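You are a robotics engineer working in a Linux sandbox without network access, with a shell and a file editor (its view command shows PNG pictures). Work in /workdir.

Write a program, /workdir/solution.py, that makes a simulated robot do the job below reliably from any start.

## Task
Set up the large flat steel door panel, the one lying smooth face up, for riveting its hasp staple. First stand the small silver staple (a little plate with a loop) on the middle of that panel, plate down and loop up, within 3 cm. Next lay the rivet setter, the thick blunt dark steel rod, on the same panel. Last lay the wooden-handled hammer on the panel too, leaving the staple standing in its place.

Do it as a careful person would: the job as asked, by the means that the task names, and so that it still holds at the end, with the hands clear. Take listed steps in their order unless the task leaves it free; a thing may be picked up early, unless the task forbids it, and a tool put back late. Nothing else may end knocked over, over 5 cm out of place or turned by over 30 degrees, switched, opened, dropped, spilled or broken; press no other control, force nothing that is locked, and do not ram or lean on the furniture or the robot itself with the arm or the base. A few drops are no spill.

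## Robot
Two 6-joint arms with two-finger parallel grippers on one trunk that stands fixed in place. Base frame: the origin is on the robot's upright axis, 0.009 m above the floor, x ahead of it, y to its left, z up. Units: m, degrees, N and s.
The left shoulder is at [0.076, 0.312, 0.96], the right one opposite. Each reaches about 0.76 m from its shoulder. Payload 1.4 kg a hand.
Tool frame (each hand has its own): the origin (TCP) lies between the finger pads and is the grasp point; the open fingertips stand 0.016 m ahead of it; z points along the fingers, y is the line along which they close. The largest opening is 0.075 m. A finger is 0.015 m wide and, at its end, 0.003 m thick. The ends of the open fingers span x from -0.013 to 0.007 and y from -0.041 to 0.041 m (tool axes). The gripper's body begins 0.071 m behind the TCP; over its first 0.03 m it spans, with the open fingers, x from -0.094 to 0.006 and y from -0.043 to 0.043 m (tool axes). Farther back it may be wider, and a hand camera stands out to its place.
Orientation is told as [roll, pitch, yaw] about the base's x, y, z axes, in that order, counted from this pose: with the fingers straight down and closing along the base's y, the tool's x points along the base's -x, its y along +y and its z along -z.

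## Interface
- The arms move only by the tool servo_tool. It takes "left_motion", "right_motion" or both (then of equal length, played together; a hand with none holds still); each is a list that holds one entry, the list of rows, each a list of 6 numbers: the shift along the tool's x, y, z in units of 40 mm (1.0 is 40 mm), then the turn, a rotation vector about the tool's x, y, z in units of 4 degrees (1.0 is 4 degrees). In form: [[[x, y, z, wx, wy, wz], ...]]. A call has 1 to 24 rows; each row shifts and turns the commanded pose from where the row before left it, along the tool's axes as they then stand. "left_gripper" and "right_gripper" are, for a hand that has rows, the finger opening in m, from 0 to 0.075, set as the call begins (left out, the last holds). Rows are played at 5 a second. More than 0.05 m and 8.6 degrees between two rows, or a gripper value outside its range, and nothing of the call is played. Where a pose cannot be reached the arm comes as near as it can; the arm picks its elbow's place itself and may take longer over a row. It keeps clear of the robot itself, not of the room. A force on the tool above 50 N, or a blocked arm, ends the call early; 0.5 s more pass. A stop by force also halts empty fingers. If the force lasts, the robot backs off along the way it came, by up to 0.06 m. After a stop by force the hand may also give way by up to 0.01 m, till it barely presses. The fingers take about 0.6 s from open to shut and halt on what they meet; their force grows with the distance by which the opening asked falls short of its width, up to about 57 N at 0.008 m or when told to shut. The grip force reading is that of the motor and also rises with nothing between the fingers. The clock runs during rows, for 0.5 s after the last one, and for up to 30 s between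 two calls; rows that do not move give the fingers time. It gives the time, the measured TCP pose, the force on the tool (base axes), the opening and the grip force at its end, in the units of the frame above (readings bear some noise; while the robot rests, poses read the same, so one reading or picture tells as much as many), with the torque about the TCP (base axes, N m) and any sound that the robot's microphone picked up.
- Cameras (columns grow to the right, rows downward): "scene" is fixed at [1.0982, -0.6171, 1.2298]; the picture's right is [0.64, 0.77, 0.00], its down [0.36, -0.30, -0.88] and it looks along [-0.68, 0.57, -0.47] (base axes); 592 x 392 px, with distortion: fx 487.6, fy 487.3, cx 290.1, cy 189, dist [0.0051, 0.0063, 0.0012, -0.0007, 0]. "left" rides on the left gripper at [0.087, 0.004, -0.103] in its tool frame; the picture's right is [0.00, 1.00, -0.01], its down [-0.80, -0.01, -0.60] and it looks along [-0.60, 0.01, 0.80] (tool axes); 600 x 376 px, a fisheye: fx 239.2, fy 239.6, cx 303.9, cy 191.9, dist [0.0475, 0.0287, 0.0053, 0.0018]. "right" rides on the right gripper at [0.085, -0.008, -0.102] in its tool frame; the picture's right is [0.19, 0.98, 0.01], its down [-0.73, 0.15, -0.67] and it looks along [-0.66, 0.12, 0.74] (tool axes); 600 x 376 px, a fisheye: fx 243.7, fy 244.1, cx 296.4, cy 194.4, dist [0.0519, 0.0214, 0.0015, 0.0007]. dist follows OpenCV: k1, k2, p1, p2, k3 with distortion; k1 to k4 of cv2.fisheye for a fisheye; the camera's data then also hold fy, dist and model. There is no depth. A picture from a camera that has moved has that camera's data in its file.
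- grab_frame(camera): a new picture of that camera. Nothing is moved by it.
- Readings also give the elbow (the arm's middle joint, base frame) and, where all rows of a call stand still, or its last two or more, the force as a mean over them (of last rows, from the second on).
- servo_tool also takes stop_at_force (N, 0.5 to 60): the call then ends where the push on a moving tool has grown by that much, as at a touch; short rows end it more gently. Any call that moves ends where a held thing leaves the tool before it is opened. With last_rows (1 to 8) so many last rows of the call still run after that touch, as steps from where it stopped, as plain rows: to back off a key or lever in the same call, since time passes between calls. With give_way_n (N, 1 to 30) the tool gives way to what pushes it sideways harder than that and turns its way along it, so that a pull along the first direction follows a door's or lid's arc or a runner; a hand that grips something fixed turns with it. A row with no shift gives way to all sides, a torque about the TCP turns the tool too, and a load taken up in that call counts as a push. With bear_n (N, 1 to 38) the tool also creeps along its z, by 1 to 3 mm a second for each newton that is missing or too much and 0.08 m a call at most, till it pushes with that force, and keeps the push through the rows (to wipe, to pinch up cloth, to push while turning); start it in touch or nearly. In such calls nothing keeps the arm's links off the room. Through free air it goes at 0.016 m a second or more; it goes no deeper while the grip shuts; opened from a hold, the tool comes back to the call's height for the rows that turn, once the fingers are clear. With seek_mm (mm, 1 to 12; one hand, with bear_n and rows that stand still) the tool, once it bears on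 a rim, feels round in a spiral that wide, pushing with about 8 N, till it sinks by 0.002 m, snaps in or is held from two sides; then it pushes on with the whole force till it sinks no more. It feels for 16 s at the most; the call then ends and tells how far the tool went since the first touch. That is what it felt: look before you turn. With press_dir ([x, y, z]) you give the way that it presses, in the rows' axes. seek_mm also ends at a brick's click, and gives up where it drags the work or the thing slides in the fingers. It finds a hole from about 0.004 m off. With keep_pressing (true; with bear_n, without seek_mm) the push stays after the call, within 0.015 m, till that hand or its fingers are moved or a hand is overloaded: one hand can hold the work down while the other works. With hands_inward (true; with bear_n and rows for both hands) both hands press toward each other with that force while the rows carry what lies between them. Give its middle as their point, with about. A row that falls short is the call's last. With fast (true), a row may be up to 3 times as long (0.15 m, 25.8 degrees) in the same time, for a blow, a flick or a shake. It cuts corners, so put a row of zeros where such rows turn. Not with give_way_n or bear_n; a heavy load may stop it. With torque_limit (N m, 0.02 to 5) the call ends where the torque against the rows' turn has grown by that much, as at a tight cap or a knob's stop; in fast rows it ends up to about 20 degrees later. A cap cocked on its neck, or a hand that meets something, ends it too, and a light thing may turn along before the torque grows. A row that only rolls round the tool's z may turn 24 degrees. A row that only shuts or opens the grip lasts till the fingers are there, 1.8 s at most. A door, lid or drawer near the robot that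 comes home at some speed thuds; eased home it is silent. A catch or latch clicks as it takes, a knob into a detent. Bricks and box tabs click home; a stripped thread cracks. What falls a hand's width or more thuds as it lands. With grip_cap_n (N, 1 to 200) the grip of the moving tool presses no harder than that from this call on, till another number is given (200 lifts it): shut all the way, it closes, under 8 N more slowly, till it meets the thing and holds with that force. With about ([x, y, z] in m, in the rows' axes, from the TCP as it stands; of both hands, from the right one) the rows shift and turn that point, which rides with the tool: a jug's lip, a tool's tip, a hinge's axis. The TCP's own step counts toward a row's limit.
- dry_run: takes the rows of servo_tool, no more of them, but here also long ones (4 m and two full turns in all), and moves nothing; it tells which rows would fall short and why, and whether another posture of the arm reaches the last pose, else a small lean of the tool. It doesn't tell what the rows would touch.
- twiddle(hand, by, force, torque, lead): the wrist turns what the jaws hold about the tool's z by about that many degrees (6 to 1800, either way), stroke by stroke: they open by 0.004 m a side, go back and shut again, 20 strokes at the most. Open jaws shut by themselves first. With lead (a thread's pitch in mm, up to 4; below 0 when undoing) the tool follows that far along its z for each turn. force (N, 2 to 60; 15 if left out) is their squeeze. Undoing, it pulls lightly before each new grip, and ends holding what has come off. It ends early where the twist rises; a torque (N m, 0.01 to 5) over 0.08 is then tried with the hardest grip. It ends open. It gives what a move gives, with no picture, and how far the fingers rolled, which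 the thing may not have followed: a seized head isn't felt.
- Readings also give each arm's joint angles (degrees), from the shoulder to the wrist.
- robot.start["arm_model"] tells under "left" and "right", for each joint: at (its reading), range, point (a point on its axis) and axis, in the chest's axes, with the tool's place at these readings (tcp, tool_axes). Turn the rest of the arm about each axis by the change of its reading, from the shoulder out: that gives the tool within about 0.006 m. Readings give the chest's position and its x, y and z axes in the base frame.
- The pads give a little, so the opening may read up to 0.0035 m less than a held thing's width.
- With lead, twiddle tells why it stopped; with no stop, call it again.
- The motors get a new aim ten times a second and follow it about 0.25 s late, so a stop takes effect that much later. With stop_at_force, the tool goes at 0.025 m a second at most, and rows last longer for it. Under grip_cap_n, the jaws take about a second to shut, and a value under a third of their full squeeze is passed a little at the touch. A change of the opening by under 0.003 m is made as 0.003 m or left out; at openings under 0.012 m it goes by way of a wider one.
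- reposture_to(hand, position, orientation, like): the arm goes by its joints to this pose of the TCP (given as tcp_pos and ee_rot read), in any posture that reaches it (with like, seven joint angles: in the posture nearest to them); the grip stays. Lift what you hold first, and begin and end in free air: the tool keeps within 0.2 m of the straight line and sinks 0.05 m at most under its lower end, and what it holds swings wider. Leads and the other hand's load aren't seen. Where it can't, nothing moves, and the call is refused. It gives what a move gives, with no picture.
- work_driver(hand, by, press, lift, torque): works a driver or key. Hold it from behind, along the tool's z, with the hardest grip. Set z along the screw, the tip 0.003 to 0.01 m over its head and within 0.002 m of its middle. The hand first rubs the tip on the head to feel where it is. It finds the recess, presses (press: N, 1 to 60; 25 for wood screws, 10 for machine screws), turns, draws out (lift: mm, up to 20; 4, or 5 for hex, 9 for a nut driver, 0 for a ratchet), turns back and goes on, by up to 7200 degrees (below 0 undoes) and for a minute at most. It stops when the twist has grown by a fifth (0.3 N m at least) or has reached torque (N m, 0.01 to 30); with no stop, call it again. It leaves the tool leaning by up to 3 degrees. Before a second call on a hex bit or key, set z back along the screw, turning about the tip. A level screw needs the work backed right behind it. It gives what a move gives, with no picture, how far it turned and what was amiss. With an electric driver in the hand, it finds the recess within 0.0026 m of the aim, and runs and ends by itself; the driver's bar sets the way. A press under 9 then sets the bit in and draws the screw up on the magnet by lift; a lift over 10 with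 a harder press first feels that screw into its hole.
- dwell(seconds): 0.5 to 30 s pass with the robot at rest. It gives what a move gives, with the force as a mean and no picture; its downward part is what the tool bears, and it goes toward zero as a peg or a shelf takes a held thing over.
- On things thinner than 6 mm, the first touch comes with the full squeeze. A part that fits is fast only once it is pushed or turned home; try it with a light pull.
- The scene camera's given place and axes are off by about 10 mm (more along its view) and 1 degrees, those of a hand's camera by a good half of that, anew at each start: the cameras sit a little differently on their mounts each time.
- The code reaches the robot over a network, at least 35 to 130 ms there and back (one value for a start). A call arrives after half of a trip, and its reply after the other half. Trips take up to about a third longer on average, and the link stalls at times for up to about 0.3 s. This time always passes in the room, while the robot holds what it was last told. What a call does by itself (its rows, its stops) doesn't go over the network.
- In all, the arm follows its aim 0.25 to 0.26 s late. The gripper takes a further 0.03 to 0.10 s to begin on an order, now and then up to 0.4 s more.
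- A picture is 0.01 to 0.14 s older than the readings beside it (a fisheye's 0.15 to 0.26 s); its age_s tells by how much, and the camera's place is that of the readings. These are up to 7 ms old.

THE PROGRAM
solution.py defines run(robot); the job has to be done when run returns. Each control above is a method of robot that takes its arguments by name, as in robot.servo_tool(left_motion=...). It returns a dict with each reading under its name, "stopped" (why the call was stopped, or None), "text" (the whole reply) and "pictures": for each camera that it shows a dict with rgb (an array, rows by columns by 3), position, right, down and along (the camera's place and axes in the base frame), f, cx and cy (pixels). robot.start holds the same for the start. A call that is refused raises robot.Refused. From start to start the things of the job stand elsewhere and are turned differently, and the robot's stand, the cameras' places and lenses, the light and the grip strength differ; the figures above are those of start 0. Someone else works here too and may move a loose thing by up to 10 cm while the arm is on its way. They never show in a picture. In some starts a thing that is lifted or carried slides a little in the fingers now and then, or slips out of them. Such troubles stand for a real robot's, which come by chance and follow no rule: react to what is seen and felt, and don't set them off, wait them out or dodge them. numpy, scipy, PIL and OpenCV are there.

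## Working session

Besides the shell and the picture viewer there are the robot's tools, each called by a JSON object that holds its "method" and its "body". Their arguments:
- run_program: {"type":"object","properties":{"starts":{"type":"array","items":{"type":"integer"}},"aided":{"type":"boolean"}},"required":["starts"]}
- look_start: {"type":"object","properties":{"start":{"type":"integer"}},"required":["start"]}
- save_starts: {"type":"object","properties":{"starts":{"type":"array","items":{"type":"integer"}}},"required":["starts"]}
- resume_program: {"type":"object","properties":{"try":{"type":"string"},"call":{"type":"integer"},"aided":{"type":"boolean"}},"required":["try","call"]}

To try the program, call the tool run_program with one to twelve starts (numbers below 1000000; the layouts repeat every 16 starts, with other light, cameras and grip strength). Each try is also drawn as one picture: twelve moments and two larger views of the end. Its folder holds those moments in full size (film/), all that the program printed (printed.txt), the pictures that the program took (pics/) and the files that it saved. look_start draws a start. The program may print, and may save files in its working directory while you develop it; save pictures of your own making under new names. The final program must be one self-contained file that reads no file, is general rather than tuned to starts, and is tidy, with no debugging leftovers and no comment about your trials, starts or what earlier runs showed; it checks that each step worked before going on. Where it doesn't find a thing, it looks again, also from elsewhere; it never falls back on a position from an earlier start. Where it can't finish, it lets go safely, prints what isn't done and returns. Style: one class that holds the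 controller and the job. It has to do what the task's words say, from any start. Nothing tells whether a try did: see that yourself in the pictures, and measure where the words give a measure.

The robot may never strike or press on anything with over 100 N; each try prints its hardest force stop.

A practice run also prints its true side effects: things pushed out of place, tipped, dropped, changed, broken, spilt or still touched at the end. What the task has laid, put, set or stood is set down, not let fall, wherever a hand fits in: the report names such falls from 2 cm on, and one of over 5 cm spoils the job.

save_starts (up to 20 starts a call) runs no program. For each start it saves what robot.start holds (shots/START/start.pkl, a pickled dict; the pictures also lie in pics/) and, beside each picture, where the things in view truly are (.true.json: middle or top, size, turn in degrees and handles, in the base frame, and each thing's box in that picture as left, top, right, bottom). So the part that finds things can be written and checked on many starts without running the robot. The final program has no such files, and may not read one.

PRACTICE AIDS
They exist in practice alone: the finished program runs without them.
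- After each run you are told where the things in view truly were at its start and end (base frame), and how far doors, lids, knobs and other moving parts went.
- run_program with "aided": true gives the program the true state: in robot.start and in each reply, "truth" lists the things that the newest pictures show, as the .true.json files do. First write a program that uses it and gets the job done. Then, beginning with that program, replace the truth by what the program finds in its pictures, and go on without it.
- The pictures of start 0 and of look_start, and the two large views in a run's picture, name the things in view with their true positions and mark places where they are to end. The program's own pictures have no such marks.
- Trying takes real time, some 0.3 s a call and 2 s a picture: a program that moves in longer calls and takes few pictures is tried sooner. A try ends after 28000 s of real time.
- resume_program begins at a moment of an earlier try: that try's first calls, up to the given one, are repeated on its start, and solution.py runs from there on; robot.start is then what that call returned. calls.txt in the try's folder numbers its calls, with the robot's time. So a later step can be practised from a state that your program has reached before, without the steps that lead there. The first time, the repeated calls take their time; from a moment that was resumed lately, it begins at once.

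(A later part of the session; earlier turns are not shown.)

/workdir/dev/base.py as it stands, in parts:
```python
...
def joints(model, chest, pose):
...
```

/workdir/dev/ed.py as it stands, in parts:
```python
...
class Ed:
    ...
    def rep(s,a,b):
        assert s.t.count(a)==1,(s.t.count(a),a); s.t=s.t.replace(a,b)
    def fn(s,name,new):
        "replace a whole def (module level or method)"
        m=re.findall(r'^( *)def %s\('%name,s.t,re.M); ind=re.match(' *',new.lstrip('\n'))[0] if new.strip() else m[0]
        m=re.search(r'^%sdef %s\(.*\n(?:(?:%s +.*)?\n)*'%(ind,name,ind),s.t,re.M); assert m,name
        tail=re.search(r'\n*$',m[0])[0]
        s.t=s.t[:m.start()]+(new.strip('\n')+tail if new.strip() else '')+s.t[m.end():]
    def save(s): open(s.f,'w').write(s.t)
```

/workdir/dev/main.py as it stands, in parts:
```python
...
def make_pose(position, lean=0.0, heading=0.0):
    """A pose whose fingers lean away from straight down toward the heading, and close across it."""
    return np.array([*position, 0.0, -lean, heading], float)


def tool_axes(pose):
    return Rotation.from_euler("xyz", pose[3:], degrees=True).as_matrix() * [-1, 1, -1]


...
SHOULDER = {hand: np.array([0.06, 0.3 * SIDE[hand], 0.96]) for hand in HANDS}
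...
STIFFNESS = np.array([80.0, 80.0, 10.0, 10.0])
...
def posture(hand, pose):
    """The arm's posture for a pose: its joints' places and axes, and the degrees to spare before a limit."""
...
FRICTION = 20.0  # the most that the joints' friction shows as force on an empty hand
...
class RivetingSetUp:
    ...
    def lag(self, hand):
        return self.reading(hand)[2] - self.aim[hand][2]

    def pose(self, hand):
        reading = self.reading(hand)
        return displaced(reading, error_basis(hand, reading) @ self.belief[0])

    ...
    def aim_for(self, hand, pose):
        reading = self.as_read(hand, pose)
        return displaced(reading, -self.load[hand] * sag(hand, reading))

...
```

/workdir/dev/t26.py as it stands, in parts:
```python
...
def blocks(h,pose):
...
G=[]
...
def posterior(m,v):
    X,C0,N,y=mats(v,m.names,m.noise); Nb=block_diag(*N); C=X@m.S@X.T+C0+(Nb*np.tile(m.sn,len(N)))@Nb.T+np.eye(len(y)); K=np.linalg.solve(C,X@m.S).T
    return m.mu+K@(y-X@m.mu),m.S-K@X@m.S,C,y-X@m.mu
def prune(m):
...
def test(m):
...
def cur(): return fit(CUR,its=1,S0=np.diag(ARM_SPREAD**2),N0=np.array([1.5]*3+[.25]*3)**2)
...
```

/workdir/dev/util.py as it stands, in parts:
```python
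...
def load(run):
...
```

```bash
cd /workdir; sed -n 860,1180p dev/main.py
```

```text
        model, earlier, faint = expected.model, [expected], []
        for height, turn in vantages:
            point = expected.origin
            for _ in range(2):
                thing = self.look_for(expected.name, point, height, turn)
                if thing is None or thing.likeness < 0.8 * model.likely:
                    break
                again = any(apart(thing.origin, other.origin) < 0.015 for other in earlier)
                earlier.append(thing)
                if height == CLOSE and apart(thing.origin, point) < 0.045:
                    if thing.likeness > (model.likely if again else model.sure):
                        return [thing]
                    faint += [thing] * again
                    break
                point, height = thing.origin, CLOSE
        return faint

    def search(self, name, found):
        """Add to the sightings found by following the leads from ever wider views of the bench, twice over if need be."""
        model = MODELS[name]
        for stations in SURVEYS * 2:
            for lead in self.leads(name, [view for station in stations for view in self.survey(*station)]):
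                found += self.inspect(lead, ((CLOSE, 0), (HIGH, 0)) if lead.likeness > model.likely else ((HIGH, 0),))
                if any(thing.likeness > model.sure for thing in found):
                    break
            if any(thing.likeness > model.likely for thing in found):
                break
            if stations is SURVEYS[-1]:
                self.surveys.clear()

    def locate(self, name):
        """Find a thing by a close look: where it was last known, or else anywhere on the bench."""
        known = self.things.pop(name, None)
        found = self.inspect(known, ((CLOSE, 0), (HIGH, 0), (CLOSE, 35), (CLOSE, -35))) if known else []
        if not any(thing.likeness > thing.model.likely for thing in found):
            for thing in found:
                thing.likeness *= 1.25  # it is where it was expected
            if known:
                self.surveys.clear()
            self.search(name, found)
        if not found:
            raise RuntimeError(f"the {name} was not found")
        self.things[name] = likeliest_first(found)[0]
        return self.things[name]

    # Planning

    def obstacles(self, name):
        return np.vstack([np.zeros((0, 4))] + [bulk(thing, self.panel) for thing in self.things.values() if thing.name != name])

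    def in_place(self, thing):
        if thing.name == "staple":
            return apart(thing.origin, panel_middle(self.panel)) < 0.024
        return panel_margin(self.panel, bulk(thing, self.panel)[:, :3]).min() > -0.005 and panel_margin(self.panel, thing.origin) > 0.025

    def hand_gap(self, hand, pose, opening, thing):
        """Least room round the open hand as it takes or leaves the thing."""
        balls = hand_bulk(pose, opening, self.camera_body(hand))
        camera = balls[:1]
        beside = balls if panel_margin(self.panel, pose[:3]) < 0 else camera
        return min(gap_between(balls, self.obstacles(thing.name)), gap_to_panel(self.panel, beside),
                   gap_between(camera, bulk(thing, self.panel)), camera[0, 2] - camera[0, 3] - self.bench)

    def hand_on(self, thing, grasp):
        """The pose at which the fingers' pads cross the thing's middle height, with their tips just over its underside."""
        lean, way = np.radians(grasp.lean), unit(grasp.turn)[0]
        height = thing.model.tip_height + tip_drop(grasp.lean)
        back = (height - 0.0135 * self.panel[4]) * np.tan(lean) + 0.002 / np.cos(lean)
        place = thing.origin + thing.axes @ [grasp.grip * self.panel[4] - way * back, 0, height]
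        return make_pose(place, grasp.lean - way * thing.tilt, thing.yaw + grasp.turn)

    def droop(self, grasp):
        """How far the hammer's head can sink if it turns in the fingers, until the camera stops its handle."""
        swing = max(CAMERA_LEAN - grasp.lean, 0) if unit(grasp.turn)[0] > 0 else 60
        return -1.3 * grasp.grip * self.panel[4] * np.sin(np.radians(swing))

    def grasps(self, thing, failed):
        """Every feasible way to take the thing, each with its cost. Ways like those that have failed cost more."""
        for hand, grip, flip, lean in product(HANDS, thing.model.grips, (0, 180), range(8, 53, 3)):
            aside = wrap(thing.yaw + flip - bearing(hand, thing.origin))
            grasp = SimpleNamespace(hand=hand, grip=grip, lean=lean, turn=bearing(hand, thing.origin) + aside - thing.yaw)
            pose = grasp.pose = self.hand_on(thing, grasp)
            if self.reaches(hand, pose) and self.reaches(hand, raised(pose, self.panel[2] + CARRY_GAP - thing.origin[2])):
                gap = self.hand_gap(hand, pose, thing.model.opening, thing)
                grasp.cost = (lean / 30 + (aside / 90) ** 2 + 300 * max(0.012 - gap, 0) + 100 * self.droop(grasp)
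                              + sum(plan.grip == grip and np.abs(pose - plan.grasp)[3:].max() < 10 for plan in failed))
                yield grasp

    def staple_spots(self, grasp):
        """The nearest to the middle that this grasp can stand the staple, if at all, with its cost."""
        middle = panel_middle(self.panel)
        heading = bearing(grasp.hand, middle)
        for short, tilt in product((0, 0.004, 0.008, 0.012, 0.016, 0.02, 0.04, 0.06, 0.09), (0, 5, 10, 15, 20)):
            origin = middle - (short + SKID) * unit(heading) + 0.011 * np.sin(np.radians(tilt)) * UP
            spot = make_thing("staple", origin, heading - grasp.turn, -tilt * unit(grasp.turn)[0])
            pose = self.hand_on(spot, grasp)
            if self.reaches(grasp.hand, raised(pose, CARRY_GAP), 1.5) and self.hand_gap(grasp.hand, pose, 0.02, spot) > 0.003:
                return [(200 * short + tilt / 15, spot)]
        return []

    def tool_spots(self, thing):
        """Places where the tool lies wholly on the panel and well clear of the rest, with their costs, best first."""
        spots, others, axes = [], self.obstacles(thing.name), yaw_axes(self.panel[3])
        for u in np.arange(-0.2, 0.21, 0.02):
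            for v in np.arange(-0.12, 0.121, 0.01):
                origin = self.panel[:3] + self.panel[4] * axes @ [u, v, 0]
                for yaw in thing.yaw + wrap(self.panel[3] - thing.yaw, 15) + np.arange(-90, 91, 15):
                    spot = make_thing(thing.name, origin, yaw)
                    balls = bulk(spot, self.panel)
                    inside = (panel_margin(self.panel, balls[:, :3]) - balls[:, 3]).min()
                    gap = gap_between(balls, others)
                    if inside > 0.004 and gap > 0.025:
                        cost = (4 * apart(origin, thing.origin) + abs(yaw - thing.yaw) / 90 + 60 * max(0.07 - gap, 0)
                                + 40 * max(0.02 - inside, 0) + 30 * max(0.075 - panel_margin(self.panel, origin), 0))
                        spots.append((cost, spot))
        return sorted(spots, key=lambda entry: entry[0])[:250]

    def carry_height(self, thing, grasp, release):
        """How far to raise the grasp so that the thing and the hand pass over the panel and whatever is on the way."""
        held = np.vstack([bulk(thing, self.panel), hand_bulk(grasp.pose, 0.025, self.camera_body(grasp.hand))])
        rise = self.panel[2] + CARRY_GAP - (held[:, 2] - held[:, 3]).min()
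        others = self.obstacles(thing.name)
        held[:, :3] -= grasp.pose[:3]
        for step in np.linspace(0, release - grasp.pose, 25):
            balls = in_room(held, grasp.pose[:3] + step[:3] * [1, 1, 0], yaw_axes(step[5]))
            near = np.linalg.norm(balls[:, None, :2] - others[:, :2], axis=2) < balls[:, 3:] + others[:, 3] + 0.015
            need = others[:, 2] + others[:, 3] + CARRY_GAP - (balls[:, 2:3] - balls[:, 3:])
            rise = need[near].max(initial=rise)
        return rise + self.droop(grasp)

    def plan(self, thing, failed=()):
        """The cheapest way to bring a thing to its place: the hand, its poses to grasp and release, and the carry's rise."""
        best = SimpleNamespace(cost=np.inf)
        spots = [] if thing.name == "staple" else self.tool_spots(thing)
        for grasp in sorted(self.grasps(thing, failed), key=lambda grasp: grasp.cost):
            for cost, spot in self.staple_spots(grasp) if thing.name == "staple" else spots:
                cost += grasp.cost
                if cost >= best.cost:
                    break
                release = self.hand_on(spot, grasp)
                if not self.reaches(grasp.hand, raised(release, CARRY_GAP), 1.5):
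                    continue
                rise = self.carry_height(thing, grasp, release)
                cost += 60 * max(thing.origin[2] + rise - self.panel[2] - CARRY_GAP, 0)
                cost += 150 * max(0.012 - self.hand_gap(grasp.hand, release, thing.model.opening, spot), 0)
                if cost < best.cost:
                    best = SimpleNamespace(cost=cost, hand=grasp.hand, grip=grasp.grip, origin=thing.origin,
                                           grasp=grasp.pose, release=release, rise=rise)
        if best.cost == np.inf:
            raise RuntimeError(f"no hand can bring the {thing.name} to its place")
        return best

    # Handling

    def shift_of(self, thing, view):
        """How far the thing lies from its known place in a view from just over it. None if it is gone."""
        if not self.shows(view, thing):
            return np.zeros(3)
        seen = fit_thing(thing, view, self.panel, 0.012)
        if seen.likeness < 0.75 * thing.model.likely or abs(wrap(seen.yaw - thing.yaw, 180)) > 25:
            return None
        shift = (seen.origin - thing.origin) * [1, 1, 0]
        depth = (thing.origin - view.place) * [1, 1, 0] / apart(thing.origin, view.place)
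        return shift - (shift @ depth) * depth * np.interp(steepness(view, thing.origin), (0.42, 0.7), (1, 0))

    def take(self, thing, plan, doubt):
        """Grasp the thing. With doubt, only if a last look from over it still shows it. True if the hand holds it."""
        hand = plan.hand
        self.park(OTHER_HAND[hand])
        camera = plan.grasp[:3] + tool_axes(plan.grasp) @ self.camera_body(hand)
        self.travel(hand, raised(plan.grasp, max(plan.rise, 0.035, thing.origin[2] + HOVER - camera[2])), thing.model.opening)
        shift = self.shift_of(thing, self.look(hand))
        if shift is not None:
            thing.origin += shift
            plan.grasp[:3] += shift
        elif doubt:
            return False
        approach = raised(plan.grasp, 0.028)
        approach[:3] -= thing.model.run_in * thing.axes[:, 0]
        self.move(hand, approach, speed=0.06)
        self.settle(hand, approach, 0.004)
        self.settle(hand, raised(plan.grasp, 0.013), 0.003)
        if self.settle(hand, plan.grasp, 0.002) > 0.011:
            self.play({hand: self.reading(hand)}, speed=0.06)
            if -0.045 < panel_margin(self.panel, plan.grasp[:3]) < 0:
                self.rake(hand)
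            return False
        self.play({hand: raised(self.reading(hand), 0.003 * (self.lag(hand) > 0.011))}, rest=4, grip=0.0)
        high = self.pose(hand)[2] - plan.grasp[2]
        plan.grasp, plan.release = raised(plan.grasp, high), raised(plan.release, high)
        return self.holds(hand, thing)

    def rake(self, hand):
        """Draw the open fingers, one of which has come down on the panel, away from it, and the thing between them too."""
        away = np.r_[off_panel(self.panel, self.pose(hand)[:3]), 0, 0, 0]
        self.play({hand: raised(self.aim[hand] + 0.05 * away, -0.018)}, speed=0.03)

    def holds(self, hand, thing):
        least, most = thing.model.widths
        return least < self.opening(hand) < most and not self.state["stopped"]

    def bear(self, hand, thing, pose, speed):
        """Move the held thing, and learn the load from how the arm sags until it is high enough. False if the thing is lost."""
        for _ in range(4):
            self.move(hand, pose, speed=speed)
            low = pose[2] - self.pose(hand)[2]
            self.load[hand] -= 0.8 * np.clip(low / sag(hand, pose)[2], -2, 2)
            if low < 0.004 or not self.holds(hand, thing):
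                break
        return self.holds(hand, thing)

    def carry(self, thing, plan):
        """Carry the thing low to its place and set it down. True if it got there.

        If it slides in the fingers short of the panel, or meets something, it is put back instead.
        """
        hand, width, lifted = plan.hand, self.opening(plan.hand), raised(plan.grasp, plan.rise)
        over = raised(plan.release, thing.origin[2] + plan.rise - self.panel[2])
        forward = (over - lifted)[:2] / max(apart(over, lifted), 0.001)
        ways = np.linspace(lifted, over, int(apart(over, lifted) / 0.035) + 2)
        self.load[hand] = thing.model.weight * self.panel[4] ** 3
        for leg, way in enumerate(ways):
            if not self.bear(hand, thing, way, 0.1 if leg else 0.06):
                return False
            pose = self.pose(hand)
            sliding = abs(self.opening(hand) - width) > 0.0015 and panel_margin(self.panel, pose[:3]) < 0
            if sliding or leg and (way - pose)[:2] @ forward > 0.011:
                if all(self.bear(hand, thing, back, 0.1) for back in ways[:leg][::-1]):
                    self.touch_down(hand, plan.grasp)
                return False
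        self.touch_down(hand, plan.release)
        return True

    def touch_down(self, hand, pose):
        """Lower the hand to the pose, and on in short steps until what it holds rests on something."""
        self.move(hand, raised(pose, 0.004), speed=0.04)
        trim = (pose - self.pose(hand)) * [1, 1, 0, 1, 1, 1] * 0.7
        self.load[hand] = 0.0
        aim = self.aim_for(hand, pose) + trim
        for _ in range(15):
            if self.state["stopped"]:
                break
            before = self.reading(hand)[2]
            self.play({hand: aim}, speed=0.03)
            if before - self.reading(hand)[2] < 0.0009 and self.lag(hand) > TOUCH_LAG:
                break
            aim = raised(self.aim[hand], -0.003)
        self.play({hand: raised(self.reading(hand), -0.001)}, speed=0.04)

    def let_go(self, hand):
        self.load[hand], self.holder, width = 0.0, None, self.opening(hand)
        for extra in (0.006, 0.024):
            self.play({hand: self.aim[hand]}, rest=2, grip=np.clip(width + extra, 0.013, 0.075))
        self.move(hand, raised(self.pose(hand), 0.045), speed=0.06)

    def follow(self, thing, plan):
        """Note where the hand has taken the thing."""
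        pose = self.pose(plan.hand)
        turn = pose[5] - plan.grasp[5]
        origin = pose[:3] + yaw_axes(turn) @ (thing.origin - plan.grasp[:3])
        self.things[thing.name] = restings(thing.name, self.panel, origin, thing.yaw + turn)[0]

    def rehearse(self, plan):
        """Look from over the release, to learn the arm's error in that posture."""
        self.park(OTHER_HAND[plan.hand])
        self.travel(plan.hand, raised(plan.release, 0.07))
        self.look(plan.hand)

    def bring(self, name):
        """Bring a thing to its place, again and again until a close look shows it there. True if it was there already."""
        failed, extra_rise = [], 0.0
        for attempt in range(ATTEMPTS + 1):
            thing = self.locate(name)
            if self.in_place(thing):
                return attempt == 0
            if attempt == ATTEMPTS:
                raise RuntimeError(f"the {name} did not get to its place")
            plan = self.plan(thing, failed)
            plan.rise += extra_rise
            if self.take(thing, plan, doubt=all(apart(thing.origin, other.origin) > 0.015 for other in failed)):
                self.holder = plan.hand
                if not self.carry(thing, plan) and self.holds(plan.hand, thing):
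                    extra_rise = min(extra_rise + 0.01, 0.03)
                self.follow(thing, plan)
            else:
                failed.append(plan)
            self.let_go(plan.hand)

    def clear_away(self):
        """Set down what a hand still holds, and take both hands away from the work."""
        if self.holder:
            self.touch_down(self.holder, raised(self.pose(self.holder), -CARRY_GAP))
            self.let_go(self.holder)
        for hand in HANDS:
            self.park(hand)

    def run(self):
        to_do = list(MODELS)
        try:
            self.find_panel()
            for name in reversed(to_do):
                self.rehearse(self.plan(self.locate(name)))
            for _ in range(4):
                to_do, untouched = list(MODELS), True
                while to_do:
                    untouched &= self.bring(to_do[0])
                    to_do.pop(0)
                if untouched:
                    break
        except (RuntimeError, self.robot.Refused) as trouble:
            print(f"Not done: placing the {', '.join(to_do)} on the panel, as {trouble}.")
        try:
            self.clear_away()
        except self.robot.Refused as trouble:
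            print(f"Not done: taking the hands away, as {trouble}.")


def run(robot):
    RivetingSetUp(robot).run()
```

```bash
cd /workdir/dev; for f in t23.py t24.py t25.py t26.py t29.py tracer.py build.sh ed.py; do echo "#### $f"; cat $f; done
```

```text
#### t23.py
import glob,sys
from show import *
import main
np.set_printoptions(suppress=True,precision=2,linewidth=200)
rng=np.random.default_rng(0)
last={}
fo=main.fit_outline
def spy(*a):
    f=fo(*a); last['f']=f; return f
main.fit_outline=spy
R=[]
for run in sorted(glob.glob('../runs/020_*')+glob.glob('../runs/015_*')):
    run=run.split('/')[-1]; L=log(run)
    mount={l['cam']:l['mount'] for l in L if 'mount' in l}; p0=next(l['placed'][2] for l in L if 'placed' in l)
    b=new_belief(p0)
    for i,l in enumerate(L):
        v=make_view(l['cam'],l['pic'],l['pose'],l['opening'],mount[l['cam']])
        g=SimpleNamespace(**vars(v)); g.free=v.free*(cv2.erode(l['pic']['rgb'].min(axis=2).astype(np.uint8),np.ones((7,7),np.uint8))<215)
        nb,pv=register(b,v); f=last['f']
        if i>=4 and f.seen>=45 and v.place[2]-b[0][2]>.06:
            register(b,g); fg=last['f']
            m=b[0].copy(); m[:2]+=rng.uniform(.05,.1)*unit(rng.uniform(0,360))[:2]
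            register((m,b[1]),v); n=last['f']; register((m,b[1]),g); ng=last['f']
            R.append((f.match,fg.match,n.match*(n.seen>=45),ng.match*(ng.seen>=45)))
            if f.match<.78: print(run,i,l['tag'],f.seen,fg.seen,np.array(R[-1]),l['pic']['rgb'].min(axis=2).max())
        b=nb
R=np.array(R); print(len(R)); print(np.percentile(R,[0,1,5,25,50,75,95,99,100],axis=0))
#### t24.py
# per-view linearised measurements of the hand's error against the true panel
import glob,sys,os
from show import *
from truth import truth
np.set_printoptions(suppress=True,precision=2,linewidth=200)
def tpanel(s):
    n='steel cabinet door panel'; P=next((truth(q)[n] for q in range(s%16,120,16) if n in truth(q)),None) or next(l['truth'][n] for l in log('005_start27') if n in l['truth'] and s%16==11); return np.array([*P['centre'][:2],P['foot_top_z'][1],P['yaw'],P['size'][0]/.491])
def views(run):
    L=log(run)
    if 'state' in L[0]:
        L=[dict(l,pose=np.r_[l['state'][l['cam']+'_tcp_pos'],l['state'][l['cam']+'_ee_rot']],opening=l['state'][l['cam']+'_gripper_width']) for l in L if l['cam']!='scene']
        f=f'../runs/{run}/mount.pkl'
        if not os.path.exists(f): pickle.dump({h:max([find_mount((h,l['pic'],l['pose'],l['opening'])) for l in [l for l in L if l['cam']==h and l['opening']>.055][:4]],key=lambda f:f.match).params for h in HANDS},open(f,'wb'))
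        mount=pickle.load(open(f,'rb'))
    else: mount={l['cam']:l['mount'] for l in L if 'mount' in l}
    for l in L: yield l,make_view(l['cam'],l['pic'],l['pose'],l['opening'],mount[l['cam']])
if __name__=='__main__':
  runs=[f.split('/')[2] for f in sorted(glob.glob('../runs/*/log.pkl'))][int(sys.argv[1])::2]
  os.makedirs('meas',exist_ok=True)
  for run in runs:
    if os.path.exists(f'meas/{run}.pkl') or run in('009_start201','018_start10'): continue
    s=int(run.split('start')[1]); P=tpanel(s); m,c=new_belief(P); c[:5]=0; c[:,:5]=0; c[:5,:5]=np.diag([1e-3,1e-3,1e-3,.4,.003])**2
    V=[(l,v) for l,v in views(run) if v.opening>.045 or v.opening<.003 or .0255<v.opening<.0265 and 'hover' in l['tag']]
    if 'truth' in (V[0][0] if V else {}):
        V=[(l,v) for l,v in V if 'steel cabinet door panel' not in l['truth'] or np.abs(np.array(l['truth']['steel cabinet door panel']['centre'][:2])-P[:2]).max()<.0016]
    b=(m,c); out=[]
    for l,v in V: b,_=register(b,v)
    for i,(l,v) in enumerate(V):
        x0=np.r_[b[0][:5],error_basis(v.hand,v.pose)@b[0]]; C=np.diag(np.r_[1e-3,1e-3,1e-3,.3,.003,np.array([6,6,6,1,1,1])*ERROR_UNITS]**2)
        f=fit_outline(lambda p: panel_outline(shifted(v,p[5:]),p[:5]),panel_edges,v,x0,C,200)
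        if f.seen>=30 and f.match>.76 and v.place[2]-P[2]>.06:
            S=np.sqrt(np.diag(C)); I=np.linalg.inv(f.cov/np.outer(S,S)); eta=I@((f.params-x0)/S); w,U=np.linalg.eigh(I-np.eye(11)); ok=w>.02
            A=(U[:,ok]*np.sqrt(w[ok])).T/S; y=(U[:,ok].T@eta)/np.sqrt(w[ok])+A@(x0-np.r_[P,np.zeros(6)])
            out.append(dict(i=i,tag=l['tag'],hand=v.hand,pose=v.pose,A=A,y=y,fit=f.params,cov=f.cov,seen=f.seen,P=P))
    pickle.dump(out,open(f'meas/{run}.pkl','wb')); print(run,len(V),len(out),flush=True)
#### t25.py
import glob,pickle
from main import *
np.set_printoptions(suppress=True,precision=1,linewidth=220)
D={}
for f in sorted(glob.glob('meas/*.pkl')): D.setdefault(int(f.split('start')[1][:-4]),[]).extend(dict(d,run=f[5:-4]) for d in pickle.load(open(f,'rb')))
def chain(hand,pose):
    a=posture(hand,pose); ax=tool_axes(pose)
    pts=np.vstack([SHOULDER[hand],a.joints,a.joints[3]]); axes=np.vstack([UP,a.axes,ax[:,2]])
    J=np.hstack([np.cross(axes,pose[:3]-pts),axes]).T
    def tq(p,n): return np.array([np.cross(p-pts[i],-UP)@axes[i]*(i<n) for i in range(6)])
    T=9.81*(1.0*tq((pts[1]+pts[2])/2,2)+1.0*tq((pts[2]+pts[3])/2,3)+.4*tq(pts[4],4)+.9*tq(pose[:3]+ax@[-.04,0,-.11],6))
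    return J,T
if __name__=='__main__':
  import sys
  for s in map(int,sys.argv[1:]):
    for h in HANDS:
        print(s,h)
        R=[]
        for d in D[s]:
            if d['hand']==h and d['seen']>115:
                e=d['fit'][5:]; J,T=chain(h,d['pose']); pl=yaw_axes(bearing(h,d['pose'][:3]+tool_axes(d['pose'])@WRIST))
                R.append((T[1],d['tag'][:8].ljust(8),'r%3.0f z%4.0f'%(apart(d['pose'],SHOULDER[h])*100,d['pose'][2]*100),np.r_[e[:3]@pl,e[3:]@pl]/ERROR_UNITS,'dq',np.degrees(np.linalg.solve(J,e)),'T',T[1:5]))
        for r in sorted(R,key=lambda r:r[0])[::max(1,len(R)//9)]: print(*r[1:])
#### t26.py
from t25 import *
import sys
from scipy.linalg import cho_factor,cho_solve
RAD=np.pi/180
def blocks(h,pose):
    ax=tool_axes(pose); pl=yaw_axes(bearing(h,pose[:3]+ax@WRIST)); J,T=chain(h,pose); reach=pose[:3]-SHOULDER[h]; fing=pl.T@ax[:,2]
    P=block_diag(pl,pl)*ERROR_UNITS
    c=pose[:3]-SHOULDER[h]-[.4,0,-.05]
    a=posture(h,pose); side=a.axes[0]
    def link(p,d):
        d=d/np.linalg.norm(d); F=np.array([d,side,np.cross(d,side)]); return np.block([[F.T*1e-3,np.cross(F,pose[:3]-p).T*RAD],[np.zeros((3,3)),F.T*RAD]])
    j=a.joints; E=np.eye(3)
    return dict(l1=link(j[0],pl[:,0]),l2=link(j[0],j[1]-j[0]),l3=link(j[1],j[2]-j[1]),l4=link(j[2],j[3]-j[2]),sh=np.block([[E*1e-3,np.cross(E,pose[:3]-SHOULDER[h]).T*RAD],[0*E,E*RAD]]),tool=block_diag(ax,ax)*ERROR_UNITS,plane=P,base=np.eye(6)*ERROR_UNITS,joint=J*RAD,flex=J[:,1:5]*RAD*T[1:5]/[8,4,1,1],
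      r=P*(reach@pl[:,0]-.45)/.15,z=P*(reach[2]+.05)/.12,lean=P*(fing[0]-.3)/.25,side=P*fing[1]/.25,bear=P*np.arctan2(pl[1,0],pl[0,0])/.5,
      grad=np.vstack([np.kron(c/.15,np.eye(3))*1e-3,np.zeros((3,9))]))
G=[]
for s,V in D.items():
    for h in HANDS:
        r0=max({d['run'] for d in V}); v=[d for d in V if d['hand']==h and d['run']==r0]; v=(v+[d for d in V if d['hand']==h and d['run']!=r0 and d['i']>7])[:26]
        for d in v: d['B']=blocks(h,d['pose'])
        if len(v)>5: G.append((s,h,v))
PC=np.diag([5e-4,5e-4,5e-4,.3,.002])**2
def mats(v,names,noise):
    X=np.vstack([d['A'][:,5:]@np.hstack([d['B'][n] for n in names]) for d in v]); Pn=np.vstack([d['A'][:,:5] for d in v])
    N=[d['A'][:,5:]@np.hstack([d['B'][n] for n in noise]) for d in v]
    return X,Pn@PC@Pn.T,N,np.concatenate([d['y'] for d in v])
def fit(names,full=(),noise=('plane',),mean=True,its=120,S0=None,N0=None):
    M=[mats(v,names,noise) for _,_,v in G]; sz=[G[0][2][0]['B'][n].shape[1] for n in names]; n=sum(sz); o=np.cumsum([0]+sz)
    mask=np.eye(n,dtype=bool); idx=[i for k,nm in enumerate(names) if nm in full for i in range(o[k],o[k+1])]; mask[np.ix_(idx,idx)]=True
    S=np.eye(n)*2. if S0 is None else S0; sn=np.tile([1,1,1,.05,.05,.05],len(noise))*np.repeat([.03 if x=='joint' else 1 for x in noise],6) if N0 is None else N0; mu=np.zeros(n); diag=np.ones(n,bool); diag[idx]=False
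    for it in range(its):
        aa=np.zeros((n,n)); gg=np.zeros((n,n)); g1=np.zeros(n); na=0; ng=0; ll=0
        for X,C0,N,y in M:
            Nb=block_diag(*N); C=X@S@X.T+C0+(Nb*np.tile(sn,len(N)))@Nb.T+np.eye(len(y)); cf=cho_factor(C); r=y-X@mu; al=cho_solve(cf,r)
            ll+=-.5*r@al-np.log(np.diag(cf[0])).sum(); a=X.T@al; aa+=np.outer(a,a); g1+=a; gg+=X.T@cho_solve(cf,X)
            na=na+((Nb.T@al)**2).reshape(len(N),-1).sum(0); ng=ng+(Nb*cho_solve(cf,Nb)).sum(0).reshape(len(N),-1).sum(0)
        if it==its-1: break
        Sn=(S+S@(aa-gg)@S/len(M))*mask; d=np.where(diag)[0]; Sn[d,d]=S[d,d]*(aa[d,d]/(gg[d,d]+1e-12))**.5; S=Sn; sn=sn*(na/ng)**.5
        if mean: mu=mu+np.linalg.solve(gg+np.eye(n)/1.5**2,g1-mu/1.5**2)
    return SimpleNamespace(names=names,noise=noise,S=S,sn=sn,mu=mu,ll=ll,o=o)
def posterior(m,v):
    X,C0,N,y=mats(v,m.names,m.noise); Nb=block_diag(*N); C=X@m.S@X.T+C0+(Nb*np.tile(m.sn,len(N)))@Nb.T+np.eye(len(y)); K=np.linalg.solve(C,X@m.S).T
    return m.mu+K@(y-X@m.mu),m.S-K@X@m.S,C,y-X@m.mu
def prune(m):
    k=0
    for _,_,v in G:
        while True:
            _,_,C,r=posterior(m,v); Ci=np.linalg.inv(C); al=Ci@r; o=np.cumsum([0]+[len(d['y']) for d in v])
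            chi=[al[a:b]@np.linalg.solve(Ci[a:b,a:b],al[a:b]) for a,b in zip(o,o[1:])]
            if max(chi)<24: break
            v.pop(int(np.argmax(chi))); k+=1
    print('pruned',k,'of',sum(len(g[2]) for g in G))
def test(m):
    R=[]
    for s,h,v in G:
        th,*_=posterior(m,[d for d in v if d['i']<8] or v[:1])
        for d in v:
            if d['i']>=8 and d['pose'][2]-d['P'][2]<.11:
                e=np.hstack([d['B'][n] for n in m.names])@th; A=d['A'][:,5:]@d['B']['plane']; Cp=np.diag([10,10,10,1,1,1.])**2
                R.append(Cp@A.T@np.linalg.solve(A@Cp@A.T+np.eye(len(A))+d['A'][:,:5]@PC@d['A'][:,:5].T,d['y']-d['A'][:,5:]@e))
    R=np.array(R); return np.sqrt((R**2).mean(0)),R.mean(0)[:3]
def report(m,verbose=True):
    np.set_printoptions(precision=2); print(m.names,m.noise,'ll %.0f'%m.ll,'pred',*test(m),flush=True)
    if verbose:
        for k,nm in enumerate(m.names): print('   ',nm.ljust(6),'sd',np.sqrt(np.diag(m.S))[m.o[k]:m.o[k+1]],'mean',m.mu[m.o[k]:m.o[k+1]])
        print('    noise',np.sqrt(m.sn))
CUR=('tool','plane','r','z','lean','side')
def cur(): return fit(CUR,its=1,S0=np.diag(ARM_SPREAD**2),N0=np.array([1.5]*3+[.25]*3)**2)
prune(cur())
if __name__=='__main__':
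    report(cur(),False)
    report(fit(CUR,its=30))
    m=fit(('joint','flex','tool','base'),full=('joint',),noise=('plane','joint'),its=80); report(m); print(m.S[:6,:6])
    m=fit(('joint','flex','base','bear','grad')+CUR,full=('joint',),noise=('plane','joint'),its=80); report(m); print(m.S[:6,:6])
#### t29.py
from t26 import *
from scipy.optimize import minimize
names=('joint','sh','tool','flex'); noise=('plane','joint')
m=fit(names,full=('joint','sh'),noise=noise,its=40); prune(m)
m=fit(names,full=('joint','sh'),noise=noise,its=100); report(m); sd=np.sqrt(np.diag(m.S))[:12]; print(m.S[:12,:12]/np.outer(sd,sd))
pickle.dump((G,m),open('g.pkl','wb'))
ST=[];c0=0
for _,_,v in G:
    X,C0,N,y=mats(v,names,noise); Nb=block_diag(*N); C=C0+(Nb*np.tile(m.sn,len(N)))@Nb.T+np.eye(len(y)); W=np.linalg.solve(C,X); ST.append((X.T@W,W.T@y)); c0+=-.5*y@np.linalg.solve(C,y)-.5*np.linalg.slogdet(C)[1]
La=np.array([a for a,b in ST]); et=np.array([b for a,b in ST])
def ll(S,mu):
    r=et-La@mu; M=np.eye(len(S))+La@S
    return c0+(et@mu).sum()-.5*(mu@La@mu).sum()+.5*np.einsum('gi,gi',r@S,np.linalg.solve(M,r[...,None])[...,0])-.5*np.linalg.slogdet(M)[1].sum()
print(ll(m.S,m.mu))
for lean in (0,20,40):
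    B=np.vstack([np.hstack([blocks('left',make_pose((x,y,.85),lean))[n] for n in names])[:3] for x in (.3,.5) for y in (.05,.55)]); B[:,18:]=0
    def build(p):
        S=np.diag(np.exp(2*p[:22])); return S-S@B.T@np.linalg.solve(B@S@B.T+np.exp(2*p[22])*1e-6*np.eye(len(B)),B@S),np.r_[np.zeros(14),p[23],0,0,0,p[24:28]]
    r=minimize(lambda p:-ll(*build(p)),np.r_[np.zeros(22),1.5,np.zeros(5)],method='L-BFGS-B',bounds=[(-4,3)]*23+[(None,None)]*5,options=dict(maxiter=80))
    print(lean,round(-r.fun),np.exp(r.x[:23]),r.x[23:]); m.S,m.mu=build(r.x); print(test(m))
#### tracer.py


import pickle, time, traceback
class Traced(RivetingSetUp):
    def __init__(s,robot):
        super().__init__(robot); s.log=[]; s.out=[]; s.tag='P'; s.t0=time.process_time()
    def say(s,*a): s.out.append('%6.1f '%s.state['t']+' '.join(str(x) for x in a))
    def th(s,t): return None if t is None else '%s %s yaw %.0f%s L %.2f'%(t.name,np.round(t.origin,3),t.yaw,' tilt %.0f roll %.0f'%(t.tilt,t.roll) if t.tilt or t.roll else '',t.likeness)
    def note(s,tag,hand,pose):
        s.say('     ',tag,'off',np.round((s.pose(hand)-pose)*[1e3,1e3,1e3,1,1,1],1),'lag',np.round((s.reading(hand)-s.aim[hand])[:3]*1e3,1),'w',s.opening(hand),'load %.1f'%s.load[hand],'F %.0f'%np.linalg.norm(s.state[hand+'_wrist_force']))
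    def shot(s,hand):
        r=super().shot(hand); s.log.append(dict(tag=s.tag,cam=hand,pic=dict(r[1]),pose=r[2],opening=r[3])); return r
    def look(s,hand):
        v=super().look(hand); s.log[-1].update(placed=(v.place,v.axes,s.panel.copy()),mount=s.mount[hand]); v.index=len(s.log)-1
        s.say('   look',v.index,hand,s.tag,'gain %.0f'%v.gain,'ASTRAY'*bool(v.astray),'panel',np.round(s.panel,3)); return v
    def play(s,aims,**k):
        ok=super().play(aims,**k)
        if not ok: s.say('!!',s.state['stopped'],[l for l in s.state['text'].split('\n') if 'reach' in l])
        if s.tag=='down': s.note('step',list(aims)[0],s.end)
        return ok
    def find_panel(s):
        s.tag='P'; super().find_panel(); s.say('panel',np.round(s.panel,3),'shots',len(s.log),s.mount)
    def survey(s,*a): s.tag='S'; return super().survey(*a)
    def sightings(s,name,view,*a):
        r=super().sightings(name,view,*a); s.log[view.index].setdefault('things',[]).extend((t.name,t.origin.copy(),t.axes,t.likeness) for t in r[:1])
        s.say('    seen',view.index,' | '.join(s.th(t) for t in r[:2])); return r
    def leads(s,name,views):
        r=super().leads(name,views); s.say('  leads',' | '.join(s.th(t) for t in r)); return r
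    def look_for(s,name,point,height,turn):
        s.tag='%s_%s%d'%(name[:2],'close' if height==CLOSE else 'high',turn); return super().look_for(name,point,height,turn)
    def locate(s,name):
        t=super().locate(name); s.say('LOCATED',s.th(t),'IN PLACE' if s.in_place(t) else '', 'mid %.3f margin %.3f'%(apart(t.origin,panel_middle(s.panel)),panel_margin(s.panel,bulk(t,s.panel)[:,:3]).min())); return t
    def plan(s,thing,*a):
        p=super().plan(thing,*a); s.say('PLAN',thing.name,p.hand,'cost %.1f rise %.3f'%(p.cost,p.rise),np.round(p.grasp,3),np.round(p.release,3),'gap %.3f'%s.hand_gap(p.hand,p.grasp,thing.model.opening,thing)); return p
    def rehearse(s,p): s.tag='rehearse'; return super().rehearse(p)
    def shift_of(s,thing,view):
        r=super().shift_of(thing,view); f=fit_thing(thing,view,s.panel,.012); s.log[view.index]['things']=[(f.name,f.origin,f.axes,f.likeness)]
        s.say('    shift',None if r is None else np.round(r*1e3,1),'shows',s.shows(view,thing),'steep %.2f'%steepness(view,thing.origin),s.th(f)); return r
    def take(s,thing,plan,doubt):
        s.tag=thing.name[:2]+'_hover'; r=super().take(thing,plan,doubt); s.note('TAKEN' if r else 'NOT TAKEN',plan.hand,plan.grasp); return r
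    def settle(s,hand,pose,within):
        r=super().settle(hand,pose,within)
        s.note('settled%d'%(within*1000),hand,pose)
        return r
    def bear(s,hand,thing,pose,speed):
        r=super().bear(hand,thing,pose,speed); s.note('bear' if r else 'LOST',hand,pose); return r
    def touch_down(s,hand,pose):
        s.tag='down'; s.end=pose; super().touch_down(hand,pose); s.tag=''
def run(robot):
    np.set_printoptions(suppress=True,linewidth=200,precision=4)
    j=Traced(robot)
    try: j.run()
    except Exception: j.out.append(traceback.format_exc()); raise
    finally:
        j.say('END cpu %.0f'%(time.process_time()-j.t0),'pictures',len(j.log))
        pickle.dump(j.log,open('log.pkl','wb')); open('trace.txt','w').write('\n'.join(j.out)+'\n')
#### build.sh
#!/bin/bash
cd /workdir/dev; cat main.py "$@" > ../solution.py
#### ed.py
import re
class Ed:
    def __init__(s,f='/workdir/dev/main.py'): s.f=f; s.t=open(f).read()
    def rep(s,a,b):
        assert s.t.count(a)==1,(s.t.count(a),a); s.t=s.t.replace(a,b)
    def fn(s,name,new):
        "replace a whole def (module level or method)"
        m=re.findall(r'^( *)def %s\('%name,s.t,re.M); ind=re.match(' *',new.lstrip('\n'))[0] if new.strip() else m[0]
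        m=re.search(r'^%sdef %s\(.*\n(?:(?:%s +.*)?\n)*'%(ind,name,ind),s.t,re.M); assert m,name
        tail=re.search(r'\n*$',m[0])[0]
        s.t=s.t[:m.start()]+(new.strip('\n')+tail if new.strip() else '')+s.t[m.end():]
    def save(s): open(s.f,'w').write(s.t)
```

```bash
cd /workdir/dev; cat > t30.py <<'EOF'
import pickle,sys
src=open('t26.py').read().replace("prune(cur())\n","")
src=src[:src.index("if __name__")]
exec(src)
G0,m=pickle.load(open('g.pkl','rb')); G[:]=G0
names=m.names
np.set_printoptions(precision=2)
print(np.sqrt(m.sn))
def build(sd,cond,flex=True,poses=None):
    S=np.diag(np.array(sd,float)**2)
    if cond:
        B=np.vstack([np.hstack([blocks('left',make_pose(p,0))[n] for n in names])[:3] for p in poses or [(x,y,.85) for x in (.3,.5) for y in (.05,.55)]]); B[:,18:]=0
        S=S-S@B.T@np.linalg.solve(B@S@B.T+cond**2*1e-6*np.eye(len(B)),B@S)
    return S,np.r_[np.zeros(14),-3.3,0,0,0,np.array([.29,.14,.32,1.33])*flex]
def ev(tag,sd,cond,noise,**k):
    m.S,m.mu=build(sd,cond,**k); m.sn=np.r_[noise,np.zeros(6)]**2.
    ll=0
    for _,_,v in G:
        _,_,C,r=posterior(m,v); ll+=-.5*r@np.linalg.solve(C,r)-.5*np.linalg.slogdet(C)[1]
    print(tag.ljust(28),'%.0f'%ll,*test(m),flush=True)
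A=[.6,1.6,3,5,2.3,2.7, 15,4,2.5,.3,1,.6, 1,1,1.2,.4,.4,.2, .2,.2,.3,1]
Bq=[.6,1,1.2,2.5,2,2.7, 8,4,2.5,.3,.6,.6, 1,1,1.2,.4,.4,.2, .2,.2,.3,1]
for nz in ([.8,.8,.5,.08,.08,.15],[1,1.2,1,.12,.12,.18],[1.5,1.5,1.5,.25,.25,.25]):
    print(nz)
    ev('cond5.3',A,5.3,nz); ev('cond8',A,8,nz); ev('nocond',Bq,0,nz); ev('cond one pose',A,3,nz,poses=[(.4,.3,.85)])
EOF
OMP_NUM_THREADS=1 timeout 560 python3 t30.py
```

```text
[0.72 0.   0.01 0.   0.   0.   0.14 0.05 0.05 0.01 0.   0.  ]
[0.8, 0.8, 0.5, 0.08, 0.08, 0.15]
cond5.3                      -9602 [2.15 2.01 1.49 0.22 0.19 0.21] [-0.52 -0.14 -0.47]
cond8                        -9633 [2.22 2.02 1.54 0.22 0.18 0.21] [-0.55 -0.2  -0.54]
nocond                       -9931 [2.43 2.02 1.57 0.24 0.2  0.22] [-0.62 -0.23 -0.55]
cond one pose                -9622 [2.45 2.07 1.68 0.21 0.19 0.21] [-0.67 -0.25 -0.6 ]
[1, 1.2, 1, 0.12, 0.12, 0.18]
cond5.3                      -9866 [2.15 2.03 1.48 0.23 0.19 0.21] [-0.49 -0.13 -0.35]
cond8                        -9900 [2.22 2.03 1.52 0.22 0.18 0.2 ] [-0.53 -0.21 -0.45]
nocond                       -10190 [2.43 2.04 1.54 0.24 0.2  0.21] [-0.59 -0.25 -0.44]
cond one pose                -9889 [2.46 2.08 1.67 0.21 0.19 0.21] [-0.66 -0.26 -0.55]
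[1.5, 1.5, 1.5, 0.25, 0.25, 0.25]
cond5.3                      -10981 [2.17 2.06 1.49 0.24 0.2  0.21] [-0.46 -0.1  -0.19]
cond8                        -11017 [2.22 2.05 1.5  0.23 0.19 0.2 ] [-0.49 -0.19 -0.31]
nocond                       -11288 [2.42 2.08 1.5  0.25 0.2  0.21] [-0.53 -0.25 -0.27]
cond one pose                -11004 [2.48 2.09 1.64 0.21 0.2  0.2 ] [-0.65 -0.26 -0.44]
```

```bash
cd /workdir/dev; cp main.py old/main_v4.py; cat > e7.py <<'EOF'
from ed import Ed
e=Ed()
a=e.t.index("# An arm's error is a twist"); b=e.t.index("\n\n\ndef panel_middle")
e.t=e.t[:a]+'''# What an arm's readings miss, in mm and degrees: the shift and turn of its base, the offsets of the five joints that
# follow, the flex of four of them for each metre of the hand's lever, and the shift and turn of the fingers.
ERROR_UNITS = np.r_[[1e-3] * 3, [np.pi / 180] * 3]
ARM_MEAN = np.r_[[0] * 6, [0] * 5, [0.8, 0.6, 3.3, 11], [0, 0, -3.3, 0, 0, 0]]
ARM_SPREAD = np.r_[[8, 5, 3, 0.3, 0.6, 0.8], [1, 1.2, 2.5, 2, 2.8], [0.6, 0.8, 3, 9], [1.2, 1.2, 1.5, 0.4, 0.4, 0.3]]
VIEW_SPREAD = np.array([1.2, 1.3, 1.1, 0.16, 0.16, 0.2]) * ERROR_UNITS'''+e.t[b:]
e.rep("return np.r_[panel, np.zeros(len(cov) - 5)], cov","return np.r_[panel, ARM_MEAN, ARM_MEAN], cov")
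e.rep("WRIST = np.array([-0.044, 0.0, -0.1663])","WRIST, HAND_CENTRE = np.array([-0.044, 0.0, -0.1663]), np.array([-0.04, 0.0, -0.11])")
e.fn('sag','''
def swings(pose, pivots, hinges):
    """The tool's twist for a radian's turn about each hinge."""
    return np.hstack([np.cross(hinges, pose[:3] - pivots), hinges])


def sag(hand, pose):
    """How the soft joints let the tool sink and tip for each newton that it bears."""
    arm = posture(hand, pose)
    twists = swings(pose, arm.joints, arm.axes)
    return -twists[:, 2] / STIFFNESS @ twists
''')
e.fn('error_basis','''
def error_basis(hand, pose):
    """The matrix that gives a hand's error at this pose from a belief's mean."""
    arm, axes = posture(hand, pose), tool_axes(pose)
    turns = np.radians(swings(pose, [*[SHOULDER[hand]] * 3, *arm.joints, arm.joints[3]], [*np.eye(3), *arm.axes, axes[:, 2]]))
    levers = -swings(pose[:3] + axes @ HAND_CENTRE, arm.joints, arm.axes)[:, 2:3]
    own = np.vstack([np.eye(3, 6) * ERROR_UNITS, turns, levers * turns[3:7], block_diag(axes, axes).T * ERROR_UNITS]).T
    return np.hstack([np.zeros((6, 5)), own * (hand == "left"), own * (hand == "right")])
''')
e.rep('''            pressing = (self.lag(hand) > 0.011 and miss[2] < 0 or np.linalg.norm((aim - self.aim_for(hand, pose))[:3]) > 0.022
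                        or np.linalg.norm(self.state[f"{hand}_wrist_force"]) > FRICTION)
''','''            force = np.linalg.norm(self.state[f"{hand}_wrist_force"])
            held_up = self.lag(hand) > 0.011 and miss[2] < 0 and force > FRICTION / 2
            pressing = held_up or force > FRICTION or np.linalg.norm((aim - self.aim_for(hand, pose))[:3]) > 0.022
''')
e.save()
EOF
python3 e7.py
cat > t31.py <<'EOF'
import pickle,sys
src=open('t26.py').read().replace("prune(cur())\n","")
exec(src[:src.index("if __name__")])
G0,m=pickle.load(open('g.pkl','rb')); G[:]=G0
for s,h,v in G:
    for d in v: d['B']['new']=error_basis(h,d['pose'])[:,5:].reshape(6,2,-1).sum(1)
m=SimpleNamespace(names=('new',),noise=('base',),S=np.diag(ARM_SPREAD**2),mu=ARM_MEAN,sn=(VIEW_SPREAD/ERROR_UNITS)**2)
np.set_printoptions(precision=2); print(test(m))
T=np.array([posterior(m,v)[0] for _,_,v in G]); print(T.mean(0)); print(T.std(0))
EOF
OMP_NUM_THREADS=1 timeout 560 python3 t31.py; grep -h settled ../runs/022_*/trace.txt | awk '{print}' | head -60
```

```text
(array([2.45, 2.05, 1.54, 0.24, 0.2 , 0.21]), array([-0.63, -0.25, -0.46]))
[ 2.04  0.52 -1.06 -0.06 -0.65  0.02  0.27  0.03  0.44 -0.02 -0.3   0.93  0.6   3.34 11.04  0.23  0.02 -3.24 -0.04 -0.12 -0.  ]
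[6.27 2.78 1.   0.2  0.28 0.48 0.55 0.85 2.16 1.46 2.49 0.19 0.13 1.29 2.85 0.58 0.45 0.43 0.26 0.28 0.03]
  67.9       settled4 off [-1.5 -0.5 -1.6  0.1  0.1 -0.1] lag [0.2 0.4 3.1] w 0.0262 load 0.0 F 2
  69.2       settled3 off [ 1.3  0.3  0.4 -0.  -0.2  0. ] lag [1.4 0.6 3.6] w 0.0262 load 0.0 F 2
  70.4       settled2 off [-0.8  0.7 -0.7  0.1 -0.1  0.2] lag [0.6 1.1 3. ] w 0.0262 load 0.0 F 4
 107.1       settled4 off [ 0.1  0.   0.7  0.2 -0.  -0.1] lag [ 1.1 -0.   7. ] w 0.052 load 0.0 F 3
 108.3       settled3 off [ 1.3  0.1  0.2 -0.1 -0.   0.1] lag [ 2.3 -0.2  7.4] w 0.052 load 0.0 F 2
 109.6       settled2 off [ 0.5  1.4 -1.7 -0.1  0.1  0.1] lag [2.8 1.  5.9] w 0.052 load 0.0 F 2
 145.7       settled4 off [ 0.8  1.6  1.3 -0.1  0.2 -0.1] lag [0.7 1.6 1.5] w 0.0515 load 0.0 F 2
 147.5       settled3 off [-1.4  0.1  1.5  0.  -0.4  0. ] lag [-0.4  1.7  3.5] w 0.0515 load 0.0 F 1
 150.8       settled2 off [-0.5  0.   2.3 -0.4  0.7  0.1] lag [-3.   2.1 12.7] w 0.0514 load 0.0 F 15
 167.2       settled4 off [-0.3 -0.1 -1.1 -0.4 -0.1  0. ] lag [2.  1.2 5.2] w 0.0515 load 0.0 F 2
 169.0       settled3 off [-1.5  1.8 -1.4 -0.1 -0.1  0.1] lag [0.8 2.8 4.3] w 0.0515 load 0.0 F 4
 174.4       settled2 off [ 0.2  0.1 -0.1  0.1  0.3  0.1] lag [-10.3   3.3   5. ] w 0.0515 load 0.0 F 14
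  63.5       settled4 off [ 0.6  1.5  3.4  0.1 -0.5 -0. ] lag [0.8 1.4 3.4] w 0.0256 load 0.0 F 1
  64.8       settled3 off [-0.6  0.4 -0.6  0.1 -0.2 -0. ] lag [0.2 1.7 2.8] w 0.0256 load 0.0 F 2
  66.0       settled2 off [-0.8  0.5 -0.6  0.   0.5  0.1] lag [-0.5  2.1  2.3] w 0.0256 load 0.0 F 2
 105.9       settled4 off [-0.5  0.2 -1.3  0.1 -0.2 -0.1] lag [ 1.9 -0.   5.4] w 0.0519 load 0.0 F 3
 107.0       settled3 off [ 0.3  0.2  1.   0.  -0.1 -0.1] lag [2.1 0.2 6.4] w 0.0519 load 0.0 F 2
 108.2       settled2 off [-0.   0.2 -1.1 -0.1  0.3  0.1] lag [2.1 0.4 5.4] w 0.0519 load 0.0 F 4
 145.8       settled4 off [ 0.3 -0.4 -0.7 -0.   0.  -0.2] lag [3.3 0.5 4.7] w 0.0521 load 0.0 F 2
 148.5       settled3 off [ 0.1 -0.7 -0.8 -0.1 -0.   0. ] lag [0.2 0.1 2.6] w 0.0521 load 0.0 F 4
 150.6       settled2 off [-1.2 -0.4  1.9 -0.1  0.6  0. ] lag [-2.5 -0.8  6.7] w 0.0521 load 0.0 F 8
  67.7       settled4 off [ 2.2  1.3  3.4 -0.7 -0.2 -0. ] lag [2.  1.6 3.4] w 0.0262 load 0.0 F 2
  69.1       settled3 off [ 0.1 -0.6 -1.   0.1  0.   0.2] lag [2.  0.9 2.6] w 0.0262 load 0.0 F 2
  70.4       settled2 off [0.6 0.3 0.6 0.  0.  0.3] lag [2.5 1.  3.3] w 0.0262 load 0.0 F 2
 107.2       settled4 off [-1.2  0.8 -2.  -0.   0.2  0.3] lag [-1.  -0.6  4.8] w 0.0519 load 0.0 F 4
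 108.5       settled3 off [ 2.4 -0.  -0.8  0.1  0.  -0.2] lag [ 1.3 -0.7  4.1] w 0.0519 load 0.0 F 5
 110.8       settled2 off [ 0.2  0.8  0.2  0.1 -0.1 -0.1] lag [3.7 1.1 6.3] w 0.0519 load 0.0 F 2
 148.5       settled4 off [-0.9 -0.2 -1.8 -0.1 -0.   0.1] lag [1.1 1.3 3.9] w 0.0517 load 0.0 F 3
 150.3       settled3 off [-2.2  1.2 -1.4 -0.2  0.7  0.1] lag [-1.   2.2  2.6] w 0.0517 load 0.0 F 6
 151.6       settled2 off [-2.3  0.8  9.9 -0.2  0.8  0.1] lag [-3.3  3.  12.5] w 0.0515 load 0.0 F 19
 177.5       settled4 off [ 2.5 -2.4  2.   0.2 -0.3  0.1] lag [ 2.4 -1.3  3.3] w 0.0519 load 0.0 F 1
 179.4       settled3 off [-2.7  1.3 -1.8 -0.3 -0.2  0.3] lag [-0.2 -0.3  1.7] w 0.0519 load 0.0 F 5
 183.8       settled2 off [-3.1 -0.   0.5 -0.3  0.9  0. ] lag [-12.5  -0.    5.6] w 0.0519 load 0.0 F 22
  81.6       settled4 off [-0.9 -0.1 -1.3 -0.   0.1 -0. ] lag [ 0.8 -2.7  4.9] w 0.0257 load 0.0 F 2
  82.8       settled3 off [ 0.6 -0.1  0.9 -0.2  0.1  0. ] lag [ 1.3 -2.8  6. ] w 0.0257 load 0.0 F 2
  84.1       settled2 off [-0.3 -0.1 -0.5 -0.3  0.   0.1] lag [ 0.9 -2.8  5.6] w 0.0257 load 0.0 F 2
 137.7       settled4 off [ 0.5  0.3 10.3  0.2 -0.9 -0.3] lag [ 0.9 -0.6 11.4] w 0.052 load 0.0 F 2
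 137.7       settled3 off [ 0.5  0.3 25.3  0.2 -0.9 -0.3] lag [ 0.9 -0.6 11.4] w 0.052 load 0.0 F 2
 137.7       settled2 off [ 0.5  0.3 38.3  0.2 -0.9 -0.3] lag [ 0.9 -0.6 11.4] w 0.052 load 0.0 F 2
 150.9       settled4 off [ 0.  -0.4 -0.3  0.1 -0.4 -0.3] lag [ 1.5 -1.6  9.9] w 0.052 load 0.0 F 4
 152.2       settled3 off [-0.4  0.3 -1.8  0.   0.5 -0.2] lag [ 1.  -1.3  8. ] w 0.052 load 0.0 F 3
 153.4       settled2 off [ 1.3  0.2  1.7 -0.   0.1  0. ] lag [ 2.3 -1.1  9.9] w 0.052 load 0.0 F 1
 193.7       settled4 off [-0.7 -0.7 -0.6 -0.2 -0.1  0.1] lag [-2.3  1.7 -9.3] w 0.052 load 0.0 F 4
 196.8       settled3 off [ 1.7 -0.  -0.  -0.1  0.2  0. ] lag [ 0.1 -1.9  5.4] w 0.052 load 0.0 F 8
 199.2       settled2 off [-0.   0.  -0.8  0.   0.1  0.1] lag [ 1.1 -1.7  8.9] w 0.052 load 0.0 F 2
```

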